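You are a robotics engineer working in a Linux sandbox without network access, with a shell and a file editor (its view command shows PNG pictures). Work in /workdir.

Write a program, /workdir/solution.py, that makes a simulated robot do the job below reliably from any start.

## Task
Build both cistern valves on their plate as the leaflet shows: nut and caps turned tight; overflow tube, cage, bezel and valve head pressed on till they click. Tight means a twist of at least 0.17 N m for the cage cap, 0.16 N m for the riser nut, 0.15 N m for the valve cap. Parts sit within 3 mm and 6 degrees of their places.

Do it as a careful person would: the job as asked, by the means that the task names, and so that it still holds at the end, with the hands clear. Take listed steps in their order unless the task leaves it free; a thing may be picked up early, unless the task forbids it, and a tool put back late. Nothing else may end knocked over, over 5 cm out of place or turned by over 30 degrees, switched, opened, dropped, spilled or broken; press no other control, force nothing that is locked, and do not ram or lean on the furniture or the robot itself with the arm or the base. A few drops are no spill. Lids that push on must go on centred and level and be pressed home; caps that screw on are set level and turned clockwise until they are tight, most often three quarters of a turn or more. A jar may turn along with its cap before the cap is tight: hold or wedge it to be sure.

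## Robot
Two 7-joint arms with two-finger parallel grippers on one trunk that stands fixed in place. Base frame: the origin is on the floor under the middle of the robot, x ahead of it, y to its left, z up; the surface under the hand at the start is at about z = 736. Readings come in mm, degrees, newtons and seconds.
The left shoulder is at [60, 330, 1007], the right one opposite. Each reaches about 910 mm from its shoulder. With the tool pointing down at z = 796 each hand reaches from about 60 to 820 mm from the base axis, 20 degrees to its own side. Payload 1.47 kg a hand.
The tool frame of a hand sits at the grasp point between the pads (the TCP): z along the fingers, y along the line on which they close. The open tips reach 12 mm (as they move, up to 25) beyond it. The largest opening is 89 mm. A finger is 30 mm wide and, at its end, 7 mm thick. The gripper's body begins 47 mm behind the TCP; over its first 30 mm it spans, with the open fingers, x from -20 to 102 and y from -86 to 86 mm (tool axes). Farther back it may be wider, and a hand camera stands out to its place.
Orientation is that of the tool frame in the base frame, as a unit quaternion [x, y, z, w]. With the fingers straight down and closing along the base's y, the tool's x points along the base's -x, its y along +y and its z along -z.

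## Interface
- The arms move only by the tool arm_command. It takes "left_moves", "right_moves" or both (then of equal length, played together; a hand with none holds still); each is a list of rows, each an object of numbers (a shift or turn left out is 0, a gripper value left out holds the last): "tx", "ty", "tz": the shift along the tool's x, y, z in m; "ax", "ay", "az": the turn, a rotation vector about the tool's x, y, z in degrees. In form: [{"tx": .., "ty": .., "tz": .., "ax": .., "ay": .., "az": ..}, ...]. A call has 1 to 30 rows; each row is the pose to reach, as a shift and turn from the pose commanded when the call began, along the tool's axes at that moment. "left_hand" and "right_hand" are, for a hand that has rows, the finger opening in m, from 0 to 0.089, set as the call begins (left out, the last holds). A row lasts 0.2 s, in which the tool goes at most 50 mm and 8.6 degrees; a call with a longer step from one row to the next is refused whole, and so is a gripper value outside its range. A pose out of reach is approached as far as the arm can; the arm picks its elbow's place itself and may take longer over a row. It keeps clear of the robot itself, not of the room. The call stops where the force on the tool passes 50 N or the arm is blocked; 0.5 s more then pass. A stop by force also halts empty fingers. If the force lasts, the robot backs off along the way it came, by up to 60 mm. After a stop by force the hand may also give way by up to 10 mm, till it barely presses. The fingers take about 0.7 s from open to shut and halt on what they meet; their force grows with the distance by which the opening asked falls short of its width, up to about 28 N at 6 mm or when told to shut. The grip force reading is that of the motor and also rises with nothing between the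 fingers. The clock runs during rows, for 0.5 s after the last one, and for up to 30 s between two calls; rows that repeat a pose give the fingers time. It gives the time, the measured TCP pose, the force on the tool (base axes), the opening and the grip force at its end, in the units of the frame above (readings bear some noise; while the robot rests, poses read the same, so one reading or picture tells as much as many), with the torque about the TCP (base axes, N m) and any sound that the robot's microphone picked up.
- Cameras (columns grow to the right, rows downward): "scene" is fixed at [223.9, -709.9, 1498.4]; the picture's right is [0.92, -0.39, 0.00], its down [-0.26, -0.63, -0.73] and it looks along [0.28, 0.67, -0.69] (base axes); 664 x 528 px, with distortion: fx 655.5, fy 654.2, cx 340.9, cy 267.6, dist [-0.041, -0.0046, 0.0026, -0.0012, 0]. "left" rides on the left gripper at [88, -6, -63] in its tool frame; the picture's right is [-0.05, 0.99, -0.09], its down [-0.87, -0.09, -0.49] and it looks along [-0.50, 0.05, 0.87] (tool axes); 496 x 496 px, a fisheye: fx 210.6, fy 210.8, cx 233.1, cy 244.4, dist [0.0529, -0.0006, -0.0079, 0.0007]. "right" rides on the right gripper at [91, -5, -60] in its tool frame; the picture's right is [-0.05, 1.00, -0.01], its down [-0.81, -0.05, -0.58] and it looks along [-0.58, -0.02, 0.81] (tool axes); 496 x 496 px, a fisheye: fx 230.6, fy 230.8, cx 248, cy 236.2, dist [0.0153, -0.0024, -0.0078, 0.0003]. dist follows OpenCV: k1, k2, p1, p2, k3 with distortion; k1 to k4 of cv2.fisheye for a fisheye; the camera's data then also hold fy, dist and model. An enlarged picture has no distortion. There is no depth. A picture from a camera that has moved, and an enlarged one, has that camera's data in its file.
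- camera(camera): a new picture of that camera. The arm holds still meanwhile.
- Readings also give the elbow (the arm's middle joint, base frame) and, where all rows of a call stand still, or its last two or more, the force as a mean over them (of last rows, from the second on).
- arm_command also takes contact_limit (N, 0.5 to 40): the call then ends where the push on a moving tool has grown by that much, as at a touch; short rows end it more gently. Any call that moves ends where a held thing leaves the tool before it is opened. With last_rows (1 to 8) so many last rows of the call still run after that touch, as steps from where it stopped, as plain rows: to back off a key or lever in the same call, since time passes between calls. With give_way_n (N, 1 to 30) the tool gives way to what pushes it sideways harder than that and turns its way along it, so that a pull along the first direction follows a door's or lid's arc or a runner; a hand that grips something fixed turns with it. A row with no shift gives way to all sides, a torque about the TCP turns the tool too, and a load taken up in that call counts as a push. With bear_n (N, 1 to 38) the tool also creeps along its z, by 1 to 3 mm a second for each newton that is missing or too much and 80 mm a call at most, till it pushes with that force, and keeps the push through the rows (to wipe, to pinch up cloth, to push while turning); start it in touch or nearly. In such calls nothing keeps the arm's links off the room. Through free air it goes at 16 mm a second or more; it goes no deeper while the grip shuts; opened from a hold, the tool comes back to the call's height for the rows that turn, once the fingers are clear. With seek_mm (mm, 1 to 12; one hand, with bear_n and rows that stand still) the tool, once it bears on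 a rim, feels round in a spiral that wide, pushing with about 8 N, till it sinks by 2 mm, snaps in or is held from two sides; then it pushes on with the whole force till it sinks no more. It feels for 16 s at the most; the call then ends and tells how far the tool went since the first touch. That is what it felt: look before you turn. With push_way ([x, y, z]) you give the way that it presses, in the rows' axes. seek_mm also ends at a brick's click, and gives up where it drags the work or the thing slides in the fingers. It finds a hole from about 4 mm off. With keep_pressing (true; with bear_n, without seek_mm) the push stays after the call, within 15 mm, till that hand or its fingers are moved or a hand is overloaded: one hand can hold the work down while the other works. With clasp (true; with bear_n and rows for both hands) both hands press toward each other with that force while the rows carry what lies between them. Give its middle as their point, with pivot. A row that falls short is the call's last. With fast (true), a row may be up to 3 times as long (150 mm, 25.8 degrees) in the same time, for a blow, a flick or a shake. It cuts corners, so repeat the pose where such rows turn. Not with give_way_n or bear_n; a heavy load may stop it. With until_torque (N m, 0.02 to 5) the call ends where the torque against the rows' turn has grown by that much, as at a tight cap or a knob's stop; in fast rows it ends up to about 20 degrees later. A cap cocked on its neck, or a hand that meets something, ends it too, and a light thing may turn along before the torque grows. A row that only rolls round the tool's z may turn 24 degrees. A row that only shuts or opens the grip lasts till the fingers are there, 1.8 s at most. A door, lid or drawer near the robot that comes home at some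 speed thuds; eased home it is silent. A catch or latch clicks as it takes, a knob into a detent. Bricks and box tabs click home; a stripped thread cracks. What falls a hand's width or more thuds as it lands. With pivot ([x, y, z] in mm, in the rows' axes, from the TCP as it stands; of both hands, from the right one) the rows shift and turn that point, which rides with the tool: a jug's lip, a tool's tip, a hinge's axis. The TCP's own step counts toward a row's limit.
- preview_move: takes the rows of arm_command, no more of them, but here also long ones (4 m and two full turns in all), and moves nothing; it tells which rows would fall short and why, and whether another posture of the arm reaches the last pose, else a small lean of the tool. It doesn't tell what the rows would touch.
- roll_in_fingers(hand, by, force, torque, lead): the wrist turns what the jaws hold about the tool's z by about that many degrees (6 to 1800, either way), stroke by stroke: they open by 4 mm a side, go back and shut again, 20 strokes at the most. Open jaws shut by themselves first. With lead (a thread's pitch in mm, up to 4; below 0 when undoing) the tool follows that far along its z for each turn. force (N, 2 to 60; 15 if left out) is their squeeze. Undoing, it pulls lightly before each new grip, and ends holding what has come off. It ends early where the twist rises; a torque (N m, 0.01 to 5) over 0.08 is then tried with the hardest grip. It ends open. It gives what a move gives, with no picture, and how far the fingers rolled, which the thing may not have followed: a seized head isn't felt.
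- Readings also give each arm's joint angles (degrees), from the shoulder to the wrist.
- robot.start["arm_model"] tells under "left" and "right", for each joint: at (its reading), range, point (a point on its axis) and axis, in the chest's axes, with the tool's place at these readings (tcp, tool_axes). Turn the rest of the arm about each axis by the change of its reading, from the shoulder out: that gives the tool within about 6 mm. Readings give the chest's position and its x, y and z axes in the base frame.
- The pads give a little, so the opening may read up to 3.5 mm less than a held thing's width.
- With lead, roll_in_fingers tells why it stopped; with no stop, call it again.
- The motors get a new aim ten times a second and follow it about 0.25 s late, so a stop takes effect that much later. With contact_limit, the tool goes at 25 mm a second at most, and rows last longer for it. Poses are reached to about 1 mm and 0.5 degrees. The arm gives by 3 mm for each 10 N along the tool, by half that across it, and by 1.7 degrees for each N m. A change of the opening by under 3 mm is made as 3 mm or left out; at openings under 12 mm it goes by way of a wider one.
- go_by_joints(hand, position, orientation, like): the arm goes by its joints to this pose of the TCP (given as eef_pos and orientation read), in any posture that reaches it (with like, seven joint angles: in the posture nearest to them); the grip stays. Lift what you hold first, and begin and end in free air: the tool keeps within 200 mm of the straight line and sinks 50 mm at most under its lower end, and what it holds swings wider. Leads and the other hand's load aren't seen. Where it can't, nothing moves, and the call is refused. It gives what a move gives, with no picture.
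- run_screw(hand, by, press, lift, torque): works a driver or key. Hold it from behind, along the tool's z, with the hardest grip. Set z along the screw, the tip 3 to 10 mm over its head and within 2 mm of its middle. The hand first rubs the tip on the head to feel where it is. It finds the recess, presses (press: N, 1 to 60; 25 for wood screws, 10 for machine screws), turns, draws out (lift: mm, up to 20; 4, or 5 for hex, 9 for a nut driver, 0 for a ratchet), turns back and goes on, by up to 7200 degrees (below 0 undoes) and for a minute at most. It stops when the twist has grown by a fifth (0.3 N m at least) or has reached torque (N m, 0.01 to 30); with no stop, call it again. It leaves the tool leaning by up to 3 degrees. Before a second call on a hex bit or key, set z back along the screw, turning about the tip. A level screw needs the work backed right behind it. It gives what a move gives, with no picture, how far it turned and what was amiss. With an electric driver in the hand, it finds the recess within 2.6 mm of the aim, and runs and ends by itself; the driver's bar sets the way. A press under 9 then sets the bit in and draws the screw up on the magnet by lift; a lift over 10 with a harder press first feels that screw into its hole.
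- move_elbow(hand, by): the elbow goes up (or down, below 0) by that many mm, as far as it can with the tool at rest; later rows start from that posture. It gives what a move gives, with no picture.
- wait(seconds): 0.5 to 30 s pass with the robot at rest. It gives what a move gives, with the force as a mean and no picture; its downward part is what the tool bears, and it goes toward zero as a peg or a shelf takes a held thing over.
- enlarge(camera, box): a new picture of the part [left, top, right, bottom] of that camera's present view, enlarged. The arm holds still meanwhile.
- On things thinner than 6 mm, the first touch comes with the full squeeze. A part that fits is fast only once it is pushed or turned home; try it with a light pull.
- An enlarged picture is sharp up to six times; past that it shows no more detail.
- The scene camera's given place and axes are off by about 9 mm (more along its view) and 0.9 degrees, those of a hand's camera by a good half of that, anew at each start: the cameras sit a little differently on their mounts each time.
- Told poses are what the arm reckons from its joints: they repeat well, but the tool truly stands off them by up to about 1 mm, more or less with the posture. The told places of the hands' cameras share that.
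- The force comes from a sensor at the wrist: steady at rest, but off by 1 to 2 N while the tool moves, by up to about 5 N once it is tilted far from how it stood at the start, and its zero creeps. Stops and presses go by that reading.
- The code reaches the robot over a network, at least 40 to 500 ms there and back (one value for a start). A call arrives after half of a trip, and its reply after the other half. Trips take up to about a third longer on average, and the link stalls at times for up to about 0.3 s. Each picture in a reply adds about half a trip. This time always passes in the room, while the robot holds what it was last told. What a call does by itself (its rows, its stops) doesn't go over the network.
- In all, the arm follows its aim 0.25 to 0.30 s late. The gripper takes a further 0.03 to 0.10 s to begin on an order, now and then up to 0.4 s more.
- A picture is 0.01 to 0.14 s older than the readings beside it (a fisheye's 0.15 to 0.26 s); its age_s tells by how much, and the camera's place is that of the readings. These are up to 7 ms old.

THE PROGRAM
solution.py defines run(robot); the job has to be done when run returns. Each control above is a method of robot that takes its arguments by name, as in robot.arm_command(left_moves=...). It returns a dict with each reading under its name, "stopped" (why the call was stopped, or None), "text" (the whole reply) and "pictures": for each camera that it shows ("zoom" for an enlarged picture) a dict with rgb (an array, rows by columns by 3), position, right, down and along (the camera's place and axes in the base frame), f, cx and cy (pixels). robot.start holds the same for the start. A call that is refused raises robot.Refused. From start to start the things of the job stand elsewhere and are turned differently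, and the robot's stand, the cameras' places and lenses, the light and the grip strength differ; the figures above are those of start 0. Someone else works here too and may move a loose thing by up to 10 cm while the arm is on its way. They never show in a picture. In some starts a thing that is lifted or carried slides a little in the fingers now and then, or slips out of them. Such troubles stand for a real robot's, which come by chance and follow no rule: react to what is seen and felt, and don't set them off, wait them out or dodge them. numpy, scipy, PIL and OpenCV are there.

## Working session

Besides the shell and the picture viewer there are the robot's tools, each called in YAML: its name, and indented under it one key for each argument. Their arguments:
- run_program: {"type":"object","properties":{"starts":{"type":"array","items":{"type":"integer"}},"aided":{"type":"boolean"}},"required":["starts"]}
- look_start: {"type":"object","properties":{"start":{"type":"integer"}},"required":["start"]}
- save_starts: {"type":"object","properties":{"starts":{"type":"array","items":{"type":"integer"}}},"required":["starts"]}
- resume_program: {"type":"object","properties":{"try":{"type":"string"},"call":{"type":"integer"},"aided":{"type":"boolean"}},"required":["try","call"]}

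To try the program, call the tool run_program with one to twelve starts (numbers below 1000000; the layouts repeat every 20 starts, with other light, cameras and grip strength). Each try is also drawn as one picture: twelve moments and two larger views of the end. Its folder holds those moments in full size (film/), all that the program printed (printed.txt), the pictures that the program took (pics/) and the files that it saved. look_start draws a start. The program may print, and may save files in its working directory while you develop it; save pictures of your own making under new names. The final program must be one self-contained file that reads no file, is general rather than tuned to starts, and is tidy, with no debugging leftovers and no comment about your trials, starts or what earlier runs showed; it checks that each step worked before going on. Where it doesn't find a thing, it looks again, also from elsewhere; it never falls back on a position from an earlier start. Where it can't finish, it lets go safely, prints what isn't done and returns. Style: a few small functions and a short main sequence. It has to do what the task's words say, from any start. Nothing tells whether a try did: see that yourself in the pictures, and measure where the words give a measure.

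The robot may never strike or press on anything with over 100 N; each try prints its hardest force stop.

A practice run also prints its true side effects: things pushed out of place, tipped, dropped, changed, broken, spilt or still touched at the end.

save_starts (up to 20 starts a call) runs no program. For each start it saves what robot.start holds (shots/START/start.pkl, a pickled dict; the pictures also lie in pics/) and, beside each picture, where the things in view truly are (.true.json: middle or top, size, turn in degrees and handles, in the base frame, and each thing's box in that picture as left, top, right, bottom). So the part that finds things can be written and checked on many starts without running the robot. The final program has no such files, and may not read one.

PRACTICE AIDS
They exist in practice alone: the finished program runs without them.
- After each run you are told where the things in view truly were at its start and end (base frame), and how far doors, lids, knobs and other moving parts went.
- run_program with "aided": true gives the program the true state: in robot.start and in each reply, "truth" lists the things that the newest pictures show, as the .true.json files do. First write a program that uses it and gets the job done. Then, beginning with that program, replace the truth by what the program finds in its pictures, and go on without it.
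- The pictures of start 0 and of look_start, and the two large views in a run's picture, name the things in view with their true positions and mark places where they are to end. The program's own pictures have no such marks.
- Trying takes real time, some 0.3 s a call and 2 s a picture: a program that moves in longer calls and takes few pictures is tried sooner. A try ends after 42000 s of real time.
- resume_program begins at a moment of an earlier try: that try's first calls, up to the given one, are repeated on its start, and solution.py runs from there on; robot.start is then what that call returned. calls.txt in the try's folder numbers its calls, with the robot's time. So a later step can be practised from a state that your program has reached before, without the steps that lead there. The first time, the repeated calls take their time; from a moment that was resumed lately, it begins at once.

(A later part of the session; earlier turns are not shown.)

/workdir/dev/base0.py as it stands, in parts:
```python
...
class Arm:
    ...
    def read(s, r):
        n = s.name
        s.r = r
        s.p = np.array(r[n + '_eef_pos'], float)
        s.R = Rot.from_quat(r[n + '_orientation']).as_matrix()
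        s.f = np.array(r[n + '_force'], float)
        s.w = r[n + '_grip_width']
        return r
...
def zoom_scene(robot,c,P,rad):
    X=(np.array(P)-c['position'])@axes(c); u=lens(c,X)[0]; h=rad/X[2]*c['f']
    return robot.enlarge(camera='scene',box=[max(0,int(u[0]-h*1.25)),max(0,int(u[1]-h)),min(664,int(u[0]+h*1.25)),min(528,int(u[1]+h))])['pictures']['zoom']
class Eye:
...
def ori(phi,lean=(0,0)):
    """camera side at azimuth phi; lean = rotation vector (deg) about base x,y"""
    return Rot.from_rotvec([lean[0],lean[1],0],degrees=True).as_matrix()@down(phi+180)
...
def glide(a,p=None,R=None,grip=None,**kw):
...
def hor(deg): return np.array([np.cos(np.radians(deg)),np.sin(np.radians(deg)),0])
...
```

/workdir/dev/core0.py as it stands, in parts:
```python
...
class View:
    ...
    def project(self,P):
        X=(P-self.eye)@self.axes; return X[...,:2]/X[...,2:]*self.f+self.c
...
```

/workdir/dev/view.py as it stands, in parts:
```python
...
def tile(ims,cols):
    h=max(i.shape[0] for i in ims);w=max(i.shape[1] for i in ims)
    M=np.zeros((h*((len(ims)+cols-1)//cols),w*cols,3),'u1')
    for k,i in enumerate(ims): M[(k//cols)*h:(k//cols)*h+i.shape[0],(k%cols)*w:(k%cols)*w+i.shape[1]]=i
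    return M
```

run_program:
  starts: [0,7]
  aided: true

```text
start 0: the program ran to its end; ended at 63 s after 75 calls; force stops 0; side effects: none; picture: runs/008_start0/film.png
truly, at the start (base frame, mm): outlet seal middle [352.0, 148.0, 744.0], turned 122.0 degrees; half flush float middle [620.0, -9.0, 748.0], turned 7.0 degrees; float spacer middle [576.0, 354.0, 744.0], turned 172.0 degrees; full flush float middle [394.0, -223.0, 744.0], turned 60.0 degrees; ring button middle [315.0, 52.0, 747.0], turned 123.0 degrees; centre button middle [301.0, -100.0, 749.0], turned 153.0 degrees; cone washer middle [451.0, -97.0, 740.0], turned 16.0 degrees; grit filter middle [359.0, -292.0, 746.0], turned -150.0 degrees; riser pipe middle [523.0, -166.0, 780.0], turned 109.0 degrees; float stop middle [584.0, -221.0, 743.0], turned 152.0 degrees; fill float middle [654.0, -328.0, 756.0], turned 61.0 degrees; diaphragm middle [510.0, -295.0, 744.0], turned -111.0 degrees; overflow tube middle [595.0, 94.0, 752.0], turned -25.0 degrees; valve cage middle [611.0, 493.0, 768.0], turned 26.0 degrees; cage cap middle [636.0, 87.0, 748.0], turned 171.0 degrees; button bezel middle [498.0, 220.0, 750.0], turned -41.0 degrees
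truly, at the end (base frame, mm): outlet seal middle [352.0, 148.0, 744.0], turned 122.0 degrees; half flush float middle [620.0, -9.0, 748.0], turned 7.0 degrees; float spacer middle [576.0, 354.0, 744.0], turned 172.0 degrees; full flush float middle [394.0, -223.0, 744.0], turned 60.0 degrees; ring button middle [315.0, 52.0, 747.0], turned 123.0 degrees; centre button middle [301.0, -100.0, 749.0], turned 153.0 degrees; cone washer middle [451.0, -97.0, 740.0], turned 16.0 degrees; grit filter middle [359.0, -292.0, 746.0], turned -150.0 degrees; riser pipe middle [523.0, -166.0, 780.0], turned 109.0 degrees; float stop middle [584.0, -221.0, 743.0], turned 152.0 degrees; fill float middle [654.0, -328.0, 756.0], turned 61.0 degrees; diaphragm middle [510.0, -295.0, 744.0], turned -111.0 degrees; overflow tube middle [595.0, 94.0, 752.0], turned -25.0 degrees; valve cage middle [611.0, 493.0, 768.0], turned 26.0 degrees; cage cap middle [636.0, 87.0, 748.0], turned 171.0 degrees; button bezel middle [498.0, 220.0, 750.0], turned -41.0 degrees
short left [ 688.62163543   84.01678116 1074.59666193] [ 579.5   81.4 1074.7] [36.5, 50.8, -32.4, 24.3, 16.4, 121.2, 144.9]
short left [ 705.28767427  435.30171997 1074.59666193] [ 630.5  229.3 1073.5] [21.3, 49.5, -30.8, 26.8, 15.0, 119.2, 144.5]
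short right [ 681.81878958  -73.79743785 1077.38758661] [ 572.7  -71.4 1075.8] [25.4, 50.9, 21.6, 21.9, -24.0, 123.2, 156.9]
short right [ 704.65884961 -423.04128488 1077.38758661] [ 630.1 -228.7 1075.4] [12.6, 47.2, 2.0, 27.8, -8.5, 118.3, 153.0]

start 7: the program ran to its end; ended at 74 s after 75 calls; force stops 0; side effects: none; picture: runs/008_start7/film.png
truly, at the start (base frame, mm): outlet seal middle [395.0, 400.0, 740.0], turned 55.0 degrees; half flush float middle [360.0, 116.0, 744.0], turned 1.0 degrees; float spacer middle [348.0, -565.0, 740.0], turned 172.0 degrees; full flush float middle [641.0, 251.0, 740.0], turned 135.0 degrees; ring button middle [426.0, 212.0, 743.0], turned -61.0 degrees; centre button middle [326.0, 224.0, 745.0], turned -158.0 degrees; cone washer middle [632.0, -124.0, 735.0], turned 83.0 degrees; grit filter middle [438.0, -74.0, 742.0], turned 109.0 degrees; riser pipe middle [586.0, -201.0, 779.0], turned -1.0 degrees; float stop middle [320.0, -141.0, 738.0], turned -40.0 degrees; fill float middle [376.0, -243.0, 752.0], turned 51.0 degrees; diaphragm middle [548.0, -477.0, 739.0], turned -166.0 degrees; overflow tube middle [719.0, 49.0, 749.0], turned 118.0 degrees; valve cage middle [756.0, 207.0, 766.0], turned -64.0 degrees; cage cap middle [550.0, -296.0, 744.0], turned -137.0 degrees; button bezel middle [433.0, 7.0, 747.0], turned 86.0 degrees
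truly, at the end (base frame, mm): outlet seal middle [395.0, 400.0, 740.0], turned 55.0 degrees; half flush float middle [360.0, 116.0, 744.0], turned 1.0 degrees; float spacer middle [348.0, -565.0, 740.0], turned 172.0 degrees; full flush float middle [641.0, 251.0, 740.0], turned 135.0 degrees; ring button middle [426.0, 212.0, 743.0], turned -61.0 degrees; centre button middle [326.0, 224.0, 745.0], turned -158.0 degrees; cone washer middle [632.0, -124.0, 735.0], turned 83.0 degrees; grit filter middle [438.0, -74.0, 742.0], turned 109.0 degrees; riser pipe middle [586.0, -201.0, 779.0], turned -1.0 degrees; float stop middle [320.0, -141.0, 738.0], turned -40.0 degrees; fill float middle [376.0, -243.0, 752.0], turned 51.0 degrees; diaphragm middle [548.0, -477.0, 739.0], turned -166.0 degrees; overflow tube middle [719.0, 49.0, 749.0], turned 118.0 degrees; valve cage middle [756.0, 207.0, 766.0], turned -64.0 degrees; cage cap middle [550.0, -296.0, 744.0], turned -137.0 degrees; button bezel middle [433.0, 7.0, 747.0], turned 86.0 degrees
short left [ 686.55822762   85.19013604 1078.29462972] [ 577.7   81.1 1077.5] [27.8, 50.1, 5.2, 22.1, -11.5, 122.1, 152.5]
short left [ 702.91441207  435.2565533  1078.29462972] [ 628.4  229.2 1077. ] [15.3, 47.1, -7.2, 28.0, -2.2, 118.5, 149.5]
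short right [ 683.34755644  -74.1410178  1072.67489789] [ 574.7  -71.3 1072.3] [23.3, 51.7, 31.8, 22.4, -32.2, 123.5, 158.7]
short right [ 705.7976697  -424.11751166 1072.67489789] [ 631.5 -228.3 1070.5] [8.0, 50.9, 23.2, 23.1, -25.0, 121.5, 156.3]
```

```bash
cd /workdir/dev; cat > stitch0.py <<'EOF'
from core0 import *
import pickle
def stitch(tiles,z,half=420,px=.6):
    V=[View(t) for t in tiles]; eye=V[0].eye; n=int(2*half/px)
    g=(np.arange(n)-(n-1)/2)*px
    P=np.stack([eye[0]-g[:,None]+0*g,eye[1]-g+0*g[:,None],np.full((n,n),z)],-1).astype('f')
    acc=np.zeros((n,n,3),'f'); W=np.zeros((n,n),'f')
    for v in V:
        u=v.project(P).astype('f'); w=np.clip(247-abs(u-247.5).max(2),0,20)
        acc+=cv2.remap(v.rgb,u,None,cv2.INTER_LINEAR)*w[...,None]; W+=w
    return (acc/(W[...,None]+1e-6)).astype('u1')
if __name__=='__main__':
    from view import tile
    o=pickle.load(open('../runs/008_start7/survey.pkl','rb'))
    print([t['f'] for t in o[0]['tiles']])
    cv2.imwrite('/tmp/a.png',stitch(o[0]['tiles'],730)[...,::-1])
    cv2.imwrite('/tmp/b.png',tile([cv2.resize(stitch(o[i]['tiles'],730)[...,::-1],(496,496),interpolation=cv2.INTER_AREA) for i in (1,3,5,6,8)]+[o[4]['leaf']['rgb'][...,::-1]],3))
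EOF
time python3 stitch0.py
```

```text
[566.7, 764.9, 744.8, 952.2, 570.7, 770.3]
real	0m7.332s
user	0m6.179s
sys	0m0.905s
```

View /tmp/a.png

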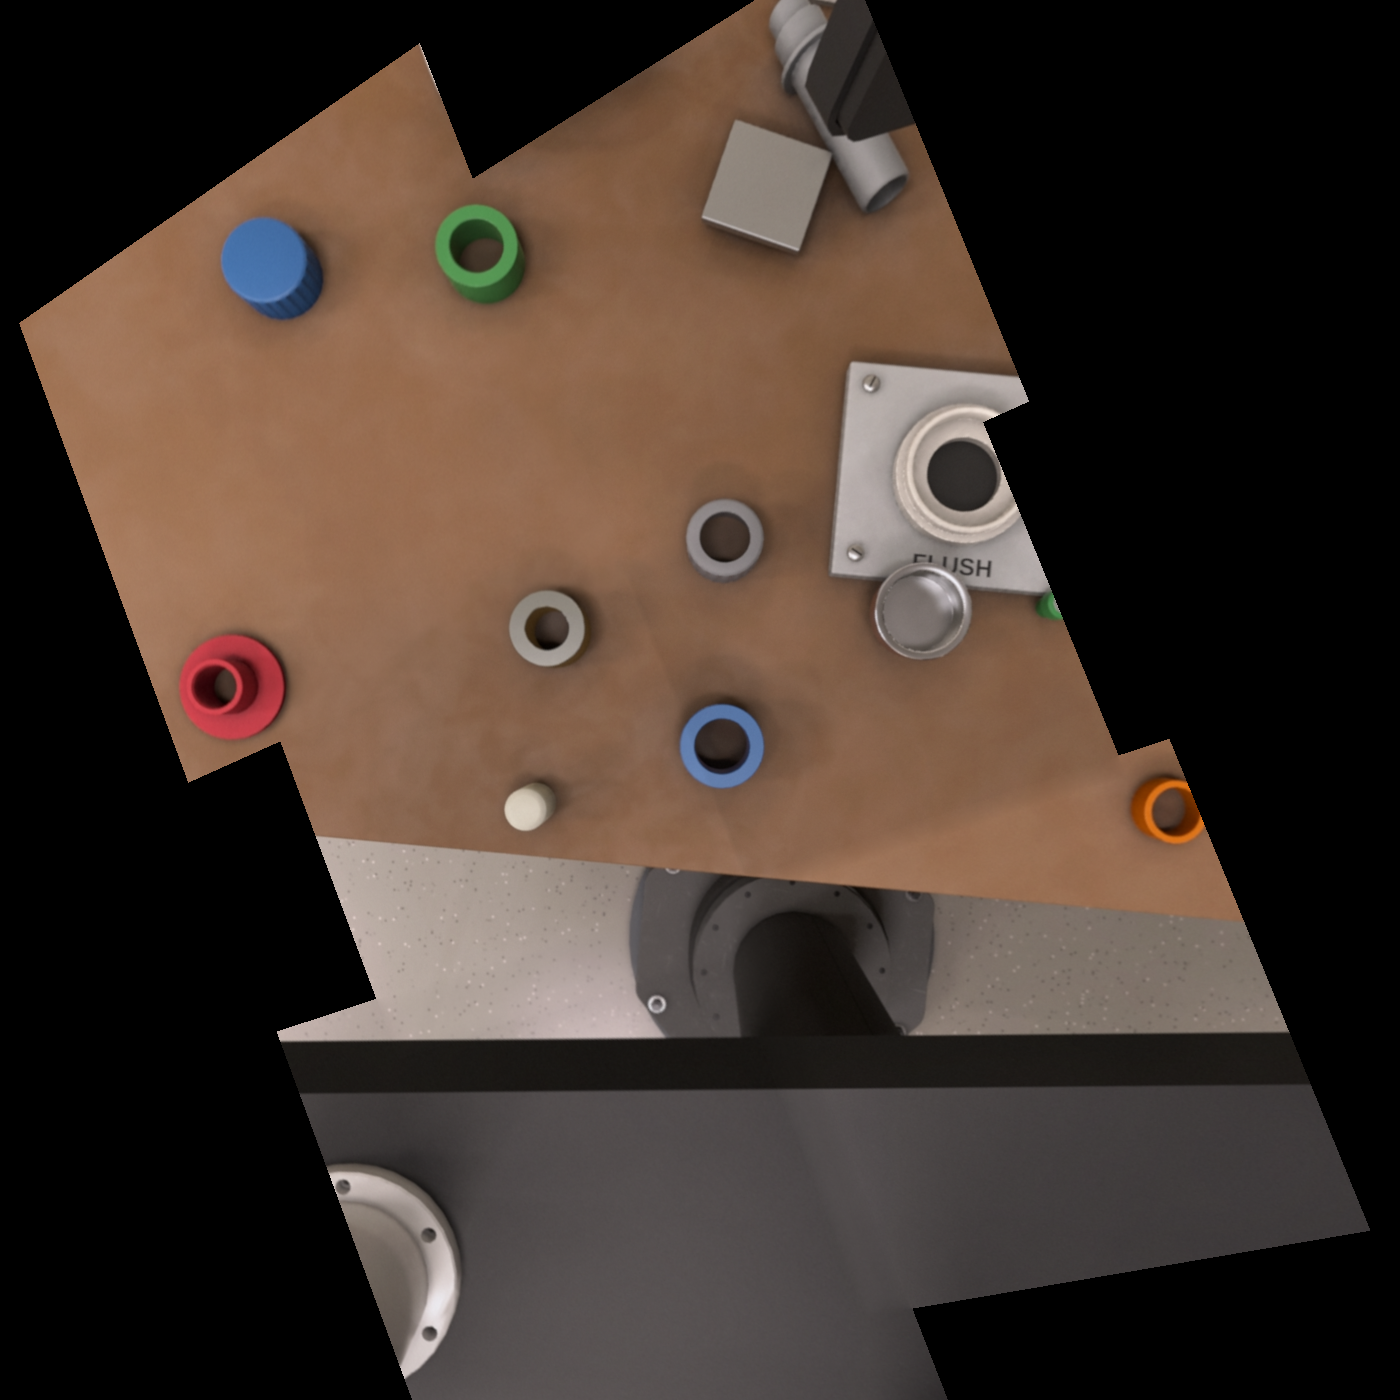

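View /tmp/b.png

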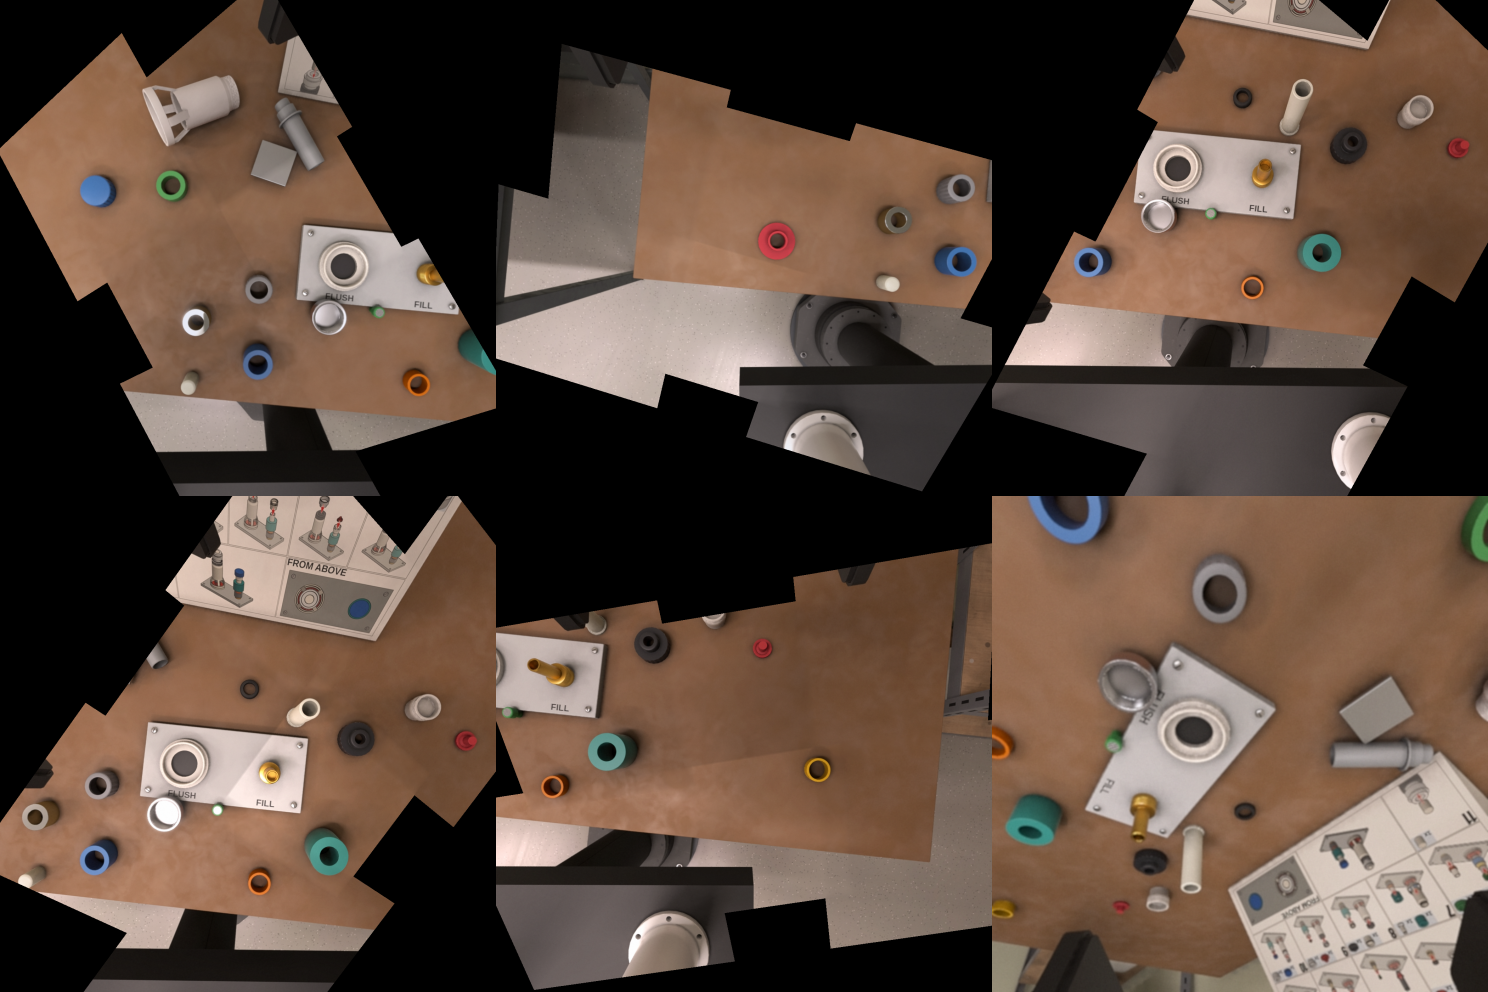

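```bash
cd /workdir; cat dev/base0.py - > solution.py <<'EOF'
def run(robot):
    L,R=Arm(robot,'left'),Arm(robot,'right')
    out=[]
    glide(R,[350,-450,1075],ori(0))
    for a,sg in ((L,1),(R,-1)):
        e=Eye(a)
        for x,y in ((400,140),(670,140),(670,440),(400,440)):
            C=np.array([x,y*sg,1170.])
            F=ori(0,hor(90)*-18)
            glide(a,C-F@e.p,F); a.read(robot.wait(seconds=.5))
            tiles=[]
            for u in (-165,-55,55):
                for v in (-175,-60):
                    b=[e.c['cx']+u-3,e.c['cy']+v,e.c['cx']+u+113,e.c['cy']+v+116]
                    tiles.append(robot.enlarge(camera=a.name,box=[int(t) for t in b])['pictures']['zoom'])
            out.append(dict(arm=a.name,tp=a.p,tR=a.R,tiles=tiles,q=a.q))
        glide(a,[250,450*sg,1000],ori(0))
    out.append(dict(leaf=zoom_scene(robot,robot.start['pictures']['scene'],[850,-30,860],230)))
    pickle.dump(out,open('survey.pkl','wb'))
EOF
```

```text
(no output)
```

run_program:
  starts: [0,1,2,3,4,5,6,7,8,9]
  aided: true

```text
start 0: the program ran to its end; ended at 50 s after 72 calls; force stops 0; side effects: none; picture: runs/009_start0/film.png
truly, at the start (base frame, mm): outlet seal middle [352.0, 148.0, 744.0], turned 122.0 degrees; half flush float middle [620.0, -9.0, 748.0], turned 7.0 degrees; float spacer middle [576.0, 354.0, 744.0], turned 172.0 degrees; full flush float middle [394.0, -223.0, 744.0], turned 60.0 degrees; ring button middle [315.0, 52.0, 747.0], turned 123.0 degrees; centre button middle [301.0, -100.0, 749.0], turned 153.0 degrees; cone washer middle [451.0, -97.0, 740.0], turned 16.0 degrees; grit filter middle [359.0, -292.0, 746.0], turned -150.0 degrees; riser pipe middle [523.0, -166.0, 780.0], turned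 109.0 degrees; float stop middle [584.0, -221.0, 743.0], turned 152.0 degrees; fill float middle [654.0, -328.0, 756.0], turned 61.0 degrees; diaphragm middle [510.0, -295.0, 744.0], turned -111.0 degrees; overflow tube middle [595.0, 94.0, 752.0], turned -25.0 degrees; valve cage middle [611.0, 493.0, 768.0], turned 26.0 degrees; cage cap middle [636.0, 87.0, 748.0], turned 171.0 degrees; button bezel middle [498.0, 220.0, 750.0], turned -41.0 degrees
truly, at the end (base frame, mm): outlet seal middle [352.0, 148.0, 744.0], turned 122.0 degrees; half flush float middle [620.0, -9.0, 748.0], turned 7.0 degrees; float spacer middle [576.0, 354.0, 744.0], turned 172.0 degrees; full flush float middle [394.0, -223.0, 744.0], turned 60.0 degrees; ring button middle [315.0, 52.0, 747.0], turned 123.0 degrees; centre button middle [301.0, -100.0, 749.0], turned 153.0 degrees; cone washer middle [451.0, -97.0, 740.0], turned 16.0 degrees; grit filter middle [359.0, -292.0, 746.0], turned -150.0 degrees; riser pipe middle [523.0, -166.0, 780.0], turned 109.0 degrees; float stop middle [584.0, -221.0, 743.0], turned 152.0 degrees; fill float middle [654.0, -328.0, 756.0], turned 61.0 degrees; diaphragm middle [510.0, -295.0, 744.0], turned -111.0 degrees; overflow tube middle [595.0, 94.0, 752.0], turned -25.0 degrees; valve cage middle [611.0, 493.0, 768.0], turned 26.0 degrees; cage cap middle [636.0, 87.0, 748.0], turned 171.0 degrees; button bezel middle [498.0, 220.0, 750.0], turned -41.0 degrees

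start 1: the program ran to its end; ended at 52 s after 72 calls; force stops 0; side effects: none; picture: runs/009_start1/film.png
truly, at the start (base frame, mm): outlet seal middle [369.0, -340.0, 740.0], turned -61.0 degrees; half flush float middle [668.0, -175.0, 744.0], turned 117.0 degrees; float spacer middle [528.0, -521.0, 740.0], turned 84.0 degrees; full flush float middle [597.0, -430.0, 740.0], turned -10.0 degrees; ring button middle [438.0, 221.0, 743.0], turned 143.0 degrees; centre button middle [321.0, -424.0, 744.0], turned 123.0 degrees; cone washer middle [548.0, 130.0, 735.0], turned 42.0 degrees; grit filter middle [707.0, 114.0, 742.0], turned -158.0 degrees; riser pipe middle [472.0, -191.0, 776.0], turned 167.0 degrees; float stop middle [663.0, -92.0, 738.0], turned 174.0 degrees; fill float middle [424.0, 132.0, 751.0], turned -77.0 degrees; diaphragm middle [607.0, -87.0, 739.0], turned 87.0 degrees; overflow tube middle [332.0, 98.0, 748.0], turned 176.0 degrees; valve cage middle [777.0, 219.0, 764.0], turned -137.0 degrees; cage cap middle [385.0, 331.0, 743.0], turned 14.0 degrees; button bezel middle [399.0, -74.0, 745.0], turned 24.0 degrees
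truly, at the end (base frame, mm): outlet seal middle [369.0, -340.0, 740.0], turned -61.0 degrees; half flush float middle [668.0, -175.0, 744.0], turned 117.0 degrees; float spacer middle [528.0, -521.0, 740.0], turned 84.0 degrees; full flush float middle [597.0, -430.0, 740.0], turned -10.0 degrees; ring button middle [438.0, 221.0, 743.0], turned 143.0 degrees; centre button middle [321.0, -424.0, 744.0], turned 123.0 degrees; cone washer middle [548.0, 130.0, 735.0], turned 42.0 degrees; grit filter middle [707.0, 114.0, 742.0], turned -158.0 degrees; riser pipe middle [472.0, -191.0, 776.0], turned 167.0 degrees; float stop middle [663.0, -92.0, 738.0], turned 174.0 degrees; fill float middle [424.0, 132.0, 751.0], turned -77.0 degrees; diaphragm middle [607.0, -87.0, 739.0], turned 87.0 degrees; overflow tube middle [332.0, 98.0, 748.0], turned 176.0 degrees; valve cage middle [777.0, 219.0, 764.0], turned -137.0 degrees; cage cap middle [385.0, 331.0, 743.0], turned 14.0 degrees; button bezel middle [399.0, -74.0, 745.0], turned 24.0 degrees

start 2: the program ran to its end; ended at 49 s after 72 calls; force stops 0; side effects: none; picture: runs/009_start2/film.png
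truly, at the start (base frame, mm): outlet seal middle [776.0, -154.0, 749.0], turned 63.0 degrees; half flush float middle [437.0, 480.0, 753.0], turned -18.0 degrees; float spacer middle [637.0, -34.0, 749.0], turned 69.0 degrees; full flush float middle [521.0, 504.0, 749.0], turned 180.0 degrees; ring button middle [574.0, 16.0, 752.0], turned -93.0 degrees; centre button middle [263.0, 596.0, 754.0], turned -42.0 degrees; cone washer middle [363.0, 148.0, 744.0], turned 123.0 degrees; grit filter middle [532.0, -264.0, 751.0], turned -140.0 degrees; riser pipe middle [543.0, -207.0, 788.0], turned -82.0 degrees; float stop middle [592.0, 277.0, 747.0], turned 110.0 degrees; fill float middle [410.0, -114.0, 761.0], turned -115.0 degrees; diaphragm middle [340.0, 222.0, 748.0], turned 13.0 degrees; overflow tube middle [396.0, 75.0, 757.0], turned 176.0 degrees; valve cage middle [466.0, 343.0, 782.0], turned -99.0 degrees; cage cap middle [646.0, 91.0, 753.0], turned 46.0 degrees; button bezel middle [526.0, -123.0, 755.0], turned -17.0 degrees
truly, at the end (base frame, mm): outlet seal middle [776.0, -154.0, 749.0], turned 63.0 degrees; half flush float middle [437.0, 480.0, 753.0], turned -18.0 degrees; float spacer middle [637.0, -34.0, 749.0], turned 69.0 degrees; full flush float middle [521.0, 504.0, 749.0], turned 180.0 degrees; ring button middle [574.0, 16.0, 752.0], turned -93.0 degrees; centre button middle [263.0, 596.0, 754.0], turned -42.0 degrees; cone washer middle [363.0, 148.0, 744.0], turned 123.0 degrees; grit filter middle [532.0, -264.0, 751.0], turned -140.0 degrees; riser pipe middle [543.0, -207.0, 788.0], turned -82.0 degrees; float stop middle [592.0, 277.0, 747.0], turned 110.0 degrees; fill float middle [410.0, -114.0, 761.0], turned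 -115.0 degrees; diaphragm middle [340.0, 222.0, 748.0], turned 13.0 degrees; overflow tube middle [396.0, 75.0, 757.0], turned 176.0 degrees; valve cage middle [466.0, 343.0, 782.0], turned -99.0 degrees; cage cap middle [646.0, 91.0, 753.0], turned 46.0 degrees; button bezel middle [526.0, -123.0, 755.0], turned -17.0 degrees

start 3: the program ran to its end; ended at 80 s after 72 calls; force stops 0; side effects: none; picture: runs/009_start3/film.png
truly, at the start (base frame, mm): outlet seal middle [360.0, 67.0, 739.0], turned -97.0 degrees; half flush float middle [246.0, 516.0, 743.0], turned 57.0 degrees; float spacer middle [262.0, 392.0, 739.0], turned -154.0 degrees; full flush float middle [373.0, 310.0, 739.0], turned 41.0 degrees; ring button middle [443.0, 330.0, 742.0], turned 103.0 degrees; centre button middle [494.0, -99.0, 744.0], turned 4.0 degrees; cone washer middle [382.0, 246.0, 734.0], turned -156.0 degrees; grit filter middle [304.0, 233.0, 741.0], turned -73.0 degrees; riser pipe middle [585.0, 3.0, 778.0], turned -97.0 degrees; float stop middle [386.0, 447.0, 737.0], turned -136.0 degrees; fill float middle [377.0, -126.0, 751.0], turned 91.0 degrees; diaphragm middle [522.0, -149.0, 738.0], turned 4.0 degrees; overflow tube middle [542.0, 134.0, 748.0], turned 169.0 degrees; valve cage middle [516.0, 468.0, 765.0], turned 168.0 degrees; cage cap middle [449.0, -185.0, 743.0], turned -53.0 degrees; button bezel middle [593.0, -124.0, 745.0], turned 175.0 degrees
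truly, at the end (base frame, mm): outlet seal middle [360.0, 67.0, 739.0], turned -97.0 degrees; half flush float middle [246.0, 516.0, 743.0], turned 57.0 degrees; float spacer middle [262.0, 392.0, 739.0], turned -154.0 degrees; full flush float middle [373.0, 310.0, 739.0], turned 41.0 degrees; ring button middle [443.0, 330.0, 742.0], turned 103.0 degrees; centre button middle [494.0, -99.0, 744.0], turned 4.0 degrees; cone washer middle [382.0, 246.0, 734.0], turned -156.0 degrees; grit filter middle [304.0, 233.0, 741.0], turned -73.0 degrees; riser pipe middle [585.0, 3.0, 778.0], turned -97.0 degrees; float stop middle [386.0, 447.0, 737.0], turned -136.0 degrees; fill float middle [377.0, -126.0, 751.0], turned 91.0 degrees; diaphragm middle [522.0, -149.0, 738.0], turned 4.0 degrees; overflow tube middle [542.0, 134.0, 748.0], turned 169.0 degrees; valve cage middle [516.0, 468.0, 765.0], turned 168.0 degrees; cage cap middle [449.0, -185.0, 743.0], turned -53.0 degrees; button bezel middle [593.0, -124.0, 745.0], turned 175.0 degrees

start 4: the program ran to its end; ended at 64 s after 72 calls; force stops 0; side effects: none; picture: runs/009_start4/film.png
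truly, at the start (base frame, mm): outlet seal middle [400.0, 506.0, 754.0], turned 1.0 degrees; half flush float middle [344.0, 292.0, 758.0], turned -88.0 degrees; float spacer middle [301.0, 353.0, 754.0], turned 126.0 degrees; full flush float middle [550.0, 504.0, 754.0], turned -102.0 degrees; ring button middle [598.0, 378.0, 757.0], turned -110.0 degrees; centre button middle [410.0, 54.0, 759.0], turned -160.0 degrees; cone washer middle [312.0, -98.0, 749.0], turned -9.0 degrees; grit filter middle [420.0, 12.0, 756.0], turned -165.0 degrees; riser pipe middle [405.0, -268.0, 790.0], turned -152.0 degrees; float stop middle [320.0, -202.0, 752.0], turned 81.0 degrees; fill float middle [650.0, -284.0, 765.0], turned 108.0 degrees; diaphragm middle [351.0, -4.0, 753.0], turned -46.0 degrees; overflow tube middle [367.0, 139.0, 762.0], turned 156.0 degrees; valve cage middle [459.0, 361.0, 778.0], turned -88.0 degrees; cage cap middle [714.0, 505.0, 757.0], turned 72.0 degrees; button bezel middle [593.0, 101.0, 760.0], turned 35.0 degrees
truly, at the end (base frame, mm): outlet seal middle [400.0, 506.0, 754.0], turned 1.0 degrees; half flush float middle [344.0, 292.0, 758.0], turned -88.0 degrees; float spacer middle [301.0, 353.0, 754.0], turned 126.0 degrees; full flush float middle [550.0, 504.0, 754.0], turned -102.0 degrees; ring button middle [598.0, 378.0, 757.0], turned -110.0 degrees; centre button middle [410.0, 54.0, 759.0], turned -160.0 degrees; cone washer middle [312.0, -98.0, 749.0], turned -9.0 degrees; grit filter middle [420.0, 12.0, 756.0], turned -165.0 degrees; riser pipe middle [405.0, -268.0, 790.0], turned -152.0 degrees; float stop middle [320.0, -202.0, 752.0], turned 81.0 degrees; fill float middle [650.0, -284.0, 765.0], turned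 108.0 degrees; diaphragm middle [351.0, -4.0, 753.0], turned -46.0 degrees; overflow tube middle [367.0, 139.0, 762.0], turned 156.0 degrees; valve cage middle [459.0, 361.0, 778.0], turned -88.0 degrees; cage cap middle [714.0, 505.0, 757.0], turned 72.0 degrees; button bezel middle [593.0, 101.0, 760.0], turned 35.0 degrees

start 5: the program ran to its end; ended at 45 s after 72 calls; force stops 0; side effects: none; picture: runs/009_start5/film.png
truly, at the start (base frame, mm): outlet seal middle [533.0, 129.0, 752.0], turned -153.0 degrees; half flush float middle [397.0, 85.0, 756.0], turned 148.0 degrees; float spacer middle [541.0, 370.0, 752.0], turned -80.0 degrees; full flush float middle [375.0, -247.0, 752.0], turned 143.0 degrees; ring button middle [492.0, 261.0, 755.0], turned 78.0 degrees; centre button middle [732.0, 258.0, 757.0], turned 27.0 degrees; cone washer middle [336.0, -113.0, 747.0], turned 177.0 degrees; grit filter middle [641.0, -75.0, 754.0], turned 11.0 degrees; riser pipe middle [378.0, 0.0, 791.0], turned 64.0 degrees; float stop middle [394.0, -303.0, 750.0], turned 3.0 degrees; fill float middle [459.0, -252.0, 765.0], turned -107.0 degrees; diaphragm middle [368.0, -520.0, 751.0], turned -155.0 degrees; overflow tube middle [644.0, -188.0, 761.0], turned -21.0 degrees; valve cage middle [611.0, 259.0, 779.0], turned 96.0 degrees; cage cap middle [617.0, -454.0, 756.0], turned 152.0 degrees; button bezel middle [341.0, 240.0, 758.0], turned 8.0 degrees
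truly, at the end (base frame, mm): outlet seal middle [533.0, 129.0, 752.0], turned -153.0 degrees; half flush float middle [397.0, 85.0, 756.0], turned 148.0 degrees; float spacer middle [541.0, 370.0, 752.0], turned -80.0 degrees; full flush float middle [375.0, -247.0, 752.0], turned 143.0 degrees; ring button middle [492.0, 261.0, 755.0], turned 78.0 degrees; centre button middle [732.0, 258.0, 757.0], turned 27.0 degrees; cone washer middle [336.0, -113.0, 747.0], turned 177.0 degrees; grit filter middle [641.0, -75.0, 754.0], turned 11.0 degrees; riser pipe middle [378.0, 0.0, 791.0], turned 64.0 degrees; float stop middle [394.0, -303.0, 750.0], turned 3.0 degrees; fill float middle [459.0, -252.0, 765.0], turned -107.0 degrees; diaphragm middle [368.0, -520.0, 751.0], turned -155.0 degrees; overflow tube middle [644.0, -188.0, 761.0], turned -21.0 degrees; valve cage middle [611.0, 259.0, 779.0], turned 96.0 degrees; cage cap middle [617.0, -454.0, 756.0], turned 152.0 degrees; button bezel middle [341.0, 240.0, 758.0], turned 8.0 degrees

start 6: the program ran to its end; ended at 63 s after 72 calls; force stops 0; side effects: none; picture: runs/009_start6/film.png
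truly, at the start (base frame, mm): outlet seal middle [649.0, 81.0, 752.0], turned 80.0 degrees; half flush float middle [339.0, 466.0, 756.0], turned -56.0 degrees; float spacer middle [433.0, -242.0, 752.0], turned 44.0 degrees; full flush float middle [468.0, 250.0, 752.0], turned -99.0 degrees; ring button middle [498.0, 327.0, 755.0], turned 92.0 degrees; centre button middle [375.0, 168.0, 757.0], turned 9.0 degrees; cone washer middle [517.0, -160.0, 747.0], turned -20.0 degrees; grit filter middle [355.0, -12.0, 754.0], turned -117.0 degrees; riser pipe middle [458.0, 80.0, 791.0], turned 164.0 degrees; float stop middle [646.0, -15.0, 750.0], turned -160.0 degrees; fill float middle [502.0, -306.0, 765.0], turned -179.0 degrees; diaphragm middle [566.0, 468.0, 751.0], turned 113.0 degrees; overflow tube middle [357.0, 254.0, 761.0], turned -160.0 degrees; valve cage middle [842.0, 349.0, 779.0], turned -24.0 degrees; cage cap middle [356.0, 360.0, 756.0], turned -159.0 degrees; button bezel middle [675.0, 174.0, 758.0], turned 44.0 degrees
truly, at the end (base frame, mm): outlet seal middle [649.0, 81.0, 752.0], turned 80.0 degrees; half flush float middle [339.0, 466.0, 756.0], turned -56.0 degrees; float spacer middle [433.0, -242.0, 752.0], turned 44.0 degrees; full flush float middle [468.0, 250.0, 752.0], turned -99.0 degrees; ring button middle [498.0, 327.0, 755.0], turned 92.0 degrees; centre button middle [375.0, 168.0, 757.0], turned 9.0 degrees; cone washer middle [517.0, -160.0, 747.0], turned -20.0 degrees; grit filter middle [355.0, -12.0, 754.0], turned -117.0 degrees; riser pipe middle [458.0, 80.0, 791.0], turned 164.0 degrees; float stop middle [646.0, -15.0, 750.0], turned -160.0 degrees; fill float middle [502.0, -306.0, 765.0], turned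 -179.0 degrees; diaphragm middle [566.0, 468.0, 751.0], turned 113.0 degrees; overflow tube middle [357.0, 254.0, 761.0], turned -160.0 degrees; valve cage middle [842.0, 349.0, 779.0], turned -24.0 degrees; cage cap middle [356.0, 360.0, 756.0], turned -159.0 degrees; button bezel middle [675.0, 174.0, 758.0], turned 44.0 degrees

start 7: the program ran to its end; ended at 62 s after 72 calls; force stops 0; side effects: none; picture: runs/009_start7/film.png
truly, at the start (base frame, mm): outlet seal middle [395.0, 400.0, 740.0], turned 55.0 degrees; half flush float middle [360.0, 116.0, 744.0], turned 1.0 degrees; float spacer middle [348.0, -565.0, 740.0], turned 172.0 degrees; full flush float middle [641.0, 251.0, 740.0], turned 135.0 degrees; ring button middle [426.0, 212.0, 743.0], turned -61.0 degrees; centre button middle [326.0, 224.0, 745.0], turned -158.0 degrees; cone washer middle [632.0, -124.0, 735.0], turned 83.0 degrees; grit filter middle [438.0, -74.0, 742.0], turned 109.0 degrees; riser pipe middle [586.0, -201.0, 779.0], turned -1.0 degrees; float stop middle [320.0, -141.0, 738.0], turned -40.0 degrees; fill float middle [376.0, -243.0, 752.0], turned 51.0 degrees; diaphragm middle [548.0, -477.0, 739.0], turned -166.0 degrees; overflow tube middle [719.0, 49.0, 749.0], turned 118.0 degrees; valve cage middle [756.0, 207.0, 766.0], turned -64.0 degrees; cage cap middle [550.0, -296.0, 744.0], turned -137.0 degrees; button bezel middle [433.0, 7.0, 747.0], turned 86.0 degrees
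truly, at the end (base frame, mm): outlet seal middle [395.0, 400.0, 740.0], turned 55.0 degrees; half flush float middle [360.0, 116.0, 744.0], turned 1.0 degrees; float spacer middle [348.0, -565.0, 740.0], turned 172.0 degrees; full flush float middle [641.0, 251.0, 740.0], turned 135.0 degrees; ring button middle [426.0, 212.0, 743.0], turned -61.0 degrees; centre button middle [326.0, 224.0, 745.0], turned -158.0 degrees; cone washer middle [632.0, -124.0, 735.0], turned 83.0 degrees; grit filter middle [438.0, -74.0, 742.0], turned 109.0 degrees; riser pipe middle [586.0, -201.0, 779.0], turned -1.0 degrees; float stop middle [320.0, -141.0, 738.0], turned -40.0 degrees; fill float middle [376.0, -243.0, 752.0], turned 51.0 degrees; diaphragm middle [548.0, -477.0, 739.0], turned -166.0 degrees; overflow tube middle [719.0, 49.0, 749.0], turned 118.0 degrees; valve cage middle [756.0, 207.0, 766.0], turned -64.0 degrees; cage cap middle [550.0, -296.0, 744.0], turned -137.0 degrees; button bezel middle [433.0, 7.0, 747.0], turned 86.0 degrees

start 8: the program ran to its end; ended at 52 s after 72 calls; force stops 0; side effects: none; picture: runs/009_start8/film.png
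truly, at the start (base frame, mm): outlet seal middle [616.0, 458.0, 748.0], turned 127.0 degrees; half flush float middle [390.0, 365.0, 752.0], turned 165.0 degrees; float spacer middle [477.0, -144.0, 748.0], turned -40.0 degrees; full flush float middle [725.0, -257.0, 748.0], turned -131.0 degrees; ring button middle [500.0, -201.0, 751.0], turned 85.0 degrees; centre button middle [422.0, -22.0, 753.0], turned 160.0 degrees; cone washer middle [366.0, 208.0, 743.0], turned 41.0 degrees; grit filter middle [442.0, 113.0, 750.0], turned -53.0 degrees; riser pipe middle [644.0, -83.0, 787.0], turned -3.0 degrees; float stop middle [340.0, 506.0, 746.0], turned -143.0 degrees; fill float middle [654.0, -159.0, 760.0], turned -154.0 degrees; diaphragm middle [635.0, 127.0, 747.0], turned -98.0 degrees; overflow tube middle [687.0, 66.0, 757.0], turned -143.0 degrees; valve cage middle [741.0, 411.0, 774.0], turned -28.0 degrees; cage cap middle [420.0, -282.0, 751.0], turned -85.0 degrees; button bezel middle [722.0, 106.0, 754.0], turned -160.0 degrees
truly, at the end (base frame, mm): outlet seal middle [616.0, 458.0, 748.0], turned 127.0 degrees; half flush float middle [390.0, 365.0, 752.0], turned 165.0 degrees; float spacer middle [477.0, -144.0, 748.0], turned -40.0 degrees; full flush float middle [725.0, -257.0, 748.0], turned -131.0 degrees; ring button middle [500.0, -201.0, 751.0], turned 85.0 degrees; centre button middle [422.0, -22.0, 753.0], turned 160.0 degrees; cone washer middle [366.0, 208.0, 743.0], turned 41.0 degrees; grit filter middle [442.0, 113.0, 750.0], turned -53.0 degrees; riser pipe middle [644.0, -83.0, 787.0], turned -3.0 degrees; float stop middle [340.0, 506.0, 746.0], turned -143.0 degrees; fill float middle [654.0, -159.0, 760.0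], turned -154.0 degrees; diaphragm middle [635.0, 127.0, 747.0], turned -98.0 degrees; overflow tube middle [687.0, 66.0, 757.0], turned -143.0 degrees; valve cage middle [741.0, 411.0, 774.0], turned -28.0 degrees; cage cap middle [420.0, -282.0, 751.0], turned -85.0 degrees; button bezel middle [722.0, 106.0, 754.0], turned -160.0 degrees

start 9: the program ran to its end; ended at 77 s after 72 calls; force stops 0; side effects: none; picture: runs/009_start9/film.png
truly, at the start (base frame, mm): outlet seal middle [397.0, 26.0, 754.0], turned -98.0 degrees; half flush float middle [420.0, -208.0, 758.0], turned 87.0 degrees; float spacer middle [585.0, 111.0, 754.0], turned -86.0 degrees; full flush float middle [275.0, 458.0, 754.0], turned 107.0 degrees; ring button middle [621.0, -10.0, 757.0], turned 128.0 degrees; centre button middle [287.0, 311.0, 758.0], turned 120.0 degrees; cone washer middle [503.0, -106.0, 749.0], turned -44.0 degrees; grit filter middle [370.0, 246.0, 756.0], turned 58.0 degrees; riser pipe middle [445.0, -310.0, 790.0], turned 45.0 degrees; float stop middle [362.0, -302.0, 752.0], turned 54.0 degrees; fill float middle [582.0, -444.0, 765.0], turned 115.0 degrees; diaphragm middle [301.0, -47.0, 753.0], turned -157.0 degrees; overflow tube middle [517.0, 385.0, 762.0], turned 147.0 degrees; valve cage middle [615.0, 542.0, 778.0], turned 99.0 degrees; cage cap middle [485.0, 286.0, 757.0], turned 171.0 degrees; button bezel middle [379.0, 124.0, 760.0], turned -73.0 degrees
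truly, at the end (base frame, mm): outlet seal middle [397.0, 26.0, 754.0], turned -98.0 degrees; half flush float middle [420.0, -208.0, 758.0], turned 87.0 degrees; float spacer middle [585.0, 111.0, 754.0], turned -86.0 degrees; full flush float middle [275.0, 458.0, 754.0], turned 107.0 degrees; ring button middle [621.0, -10.0, 757.0], turned 128.0 degrees; centre button middle [287.0, 311.0, 758.0], turned 120.0 degrees; cone washer middle [503.0, -106.0, 749.0], turned -44.0 degrees; grit filter middle [370.0, 246.0, 756.0], turned 58.0 degrees; riser pipe middle [445.0, -310.0, 790.0], turned 45.0 degrees; float stop middle [362.0, -302.0, 752.0], turned 54.0 degrees; fill float middle [582.0, -444.0, 765.0], turned 115.0 degrees; diaphragm middle [301.0, -47.0, 753.0], turned -157.0 degrees; overflow tube middle [517.0, 385.0, 762.0], turned 147.0 degrees; valve cage middle [615.0, 542.0, 778.0], turned 99.0 degrees; cage cap middle [485.0, 286.0, 757.0], turned 171.0 degrees; button bezel middle [379.0, 124.0, 760.0], turned -73.0 degrees
```

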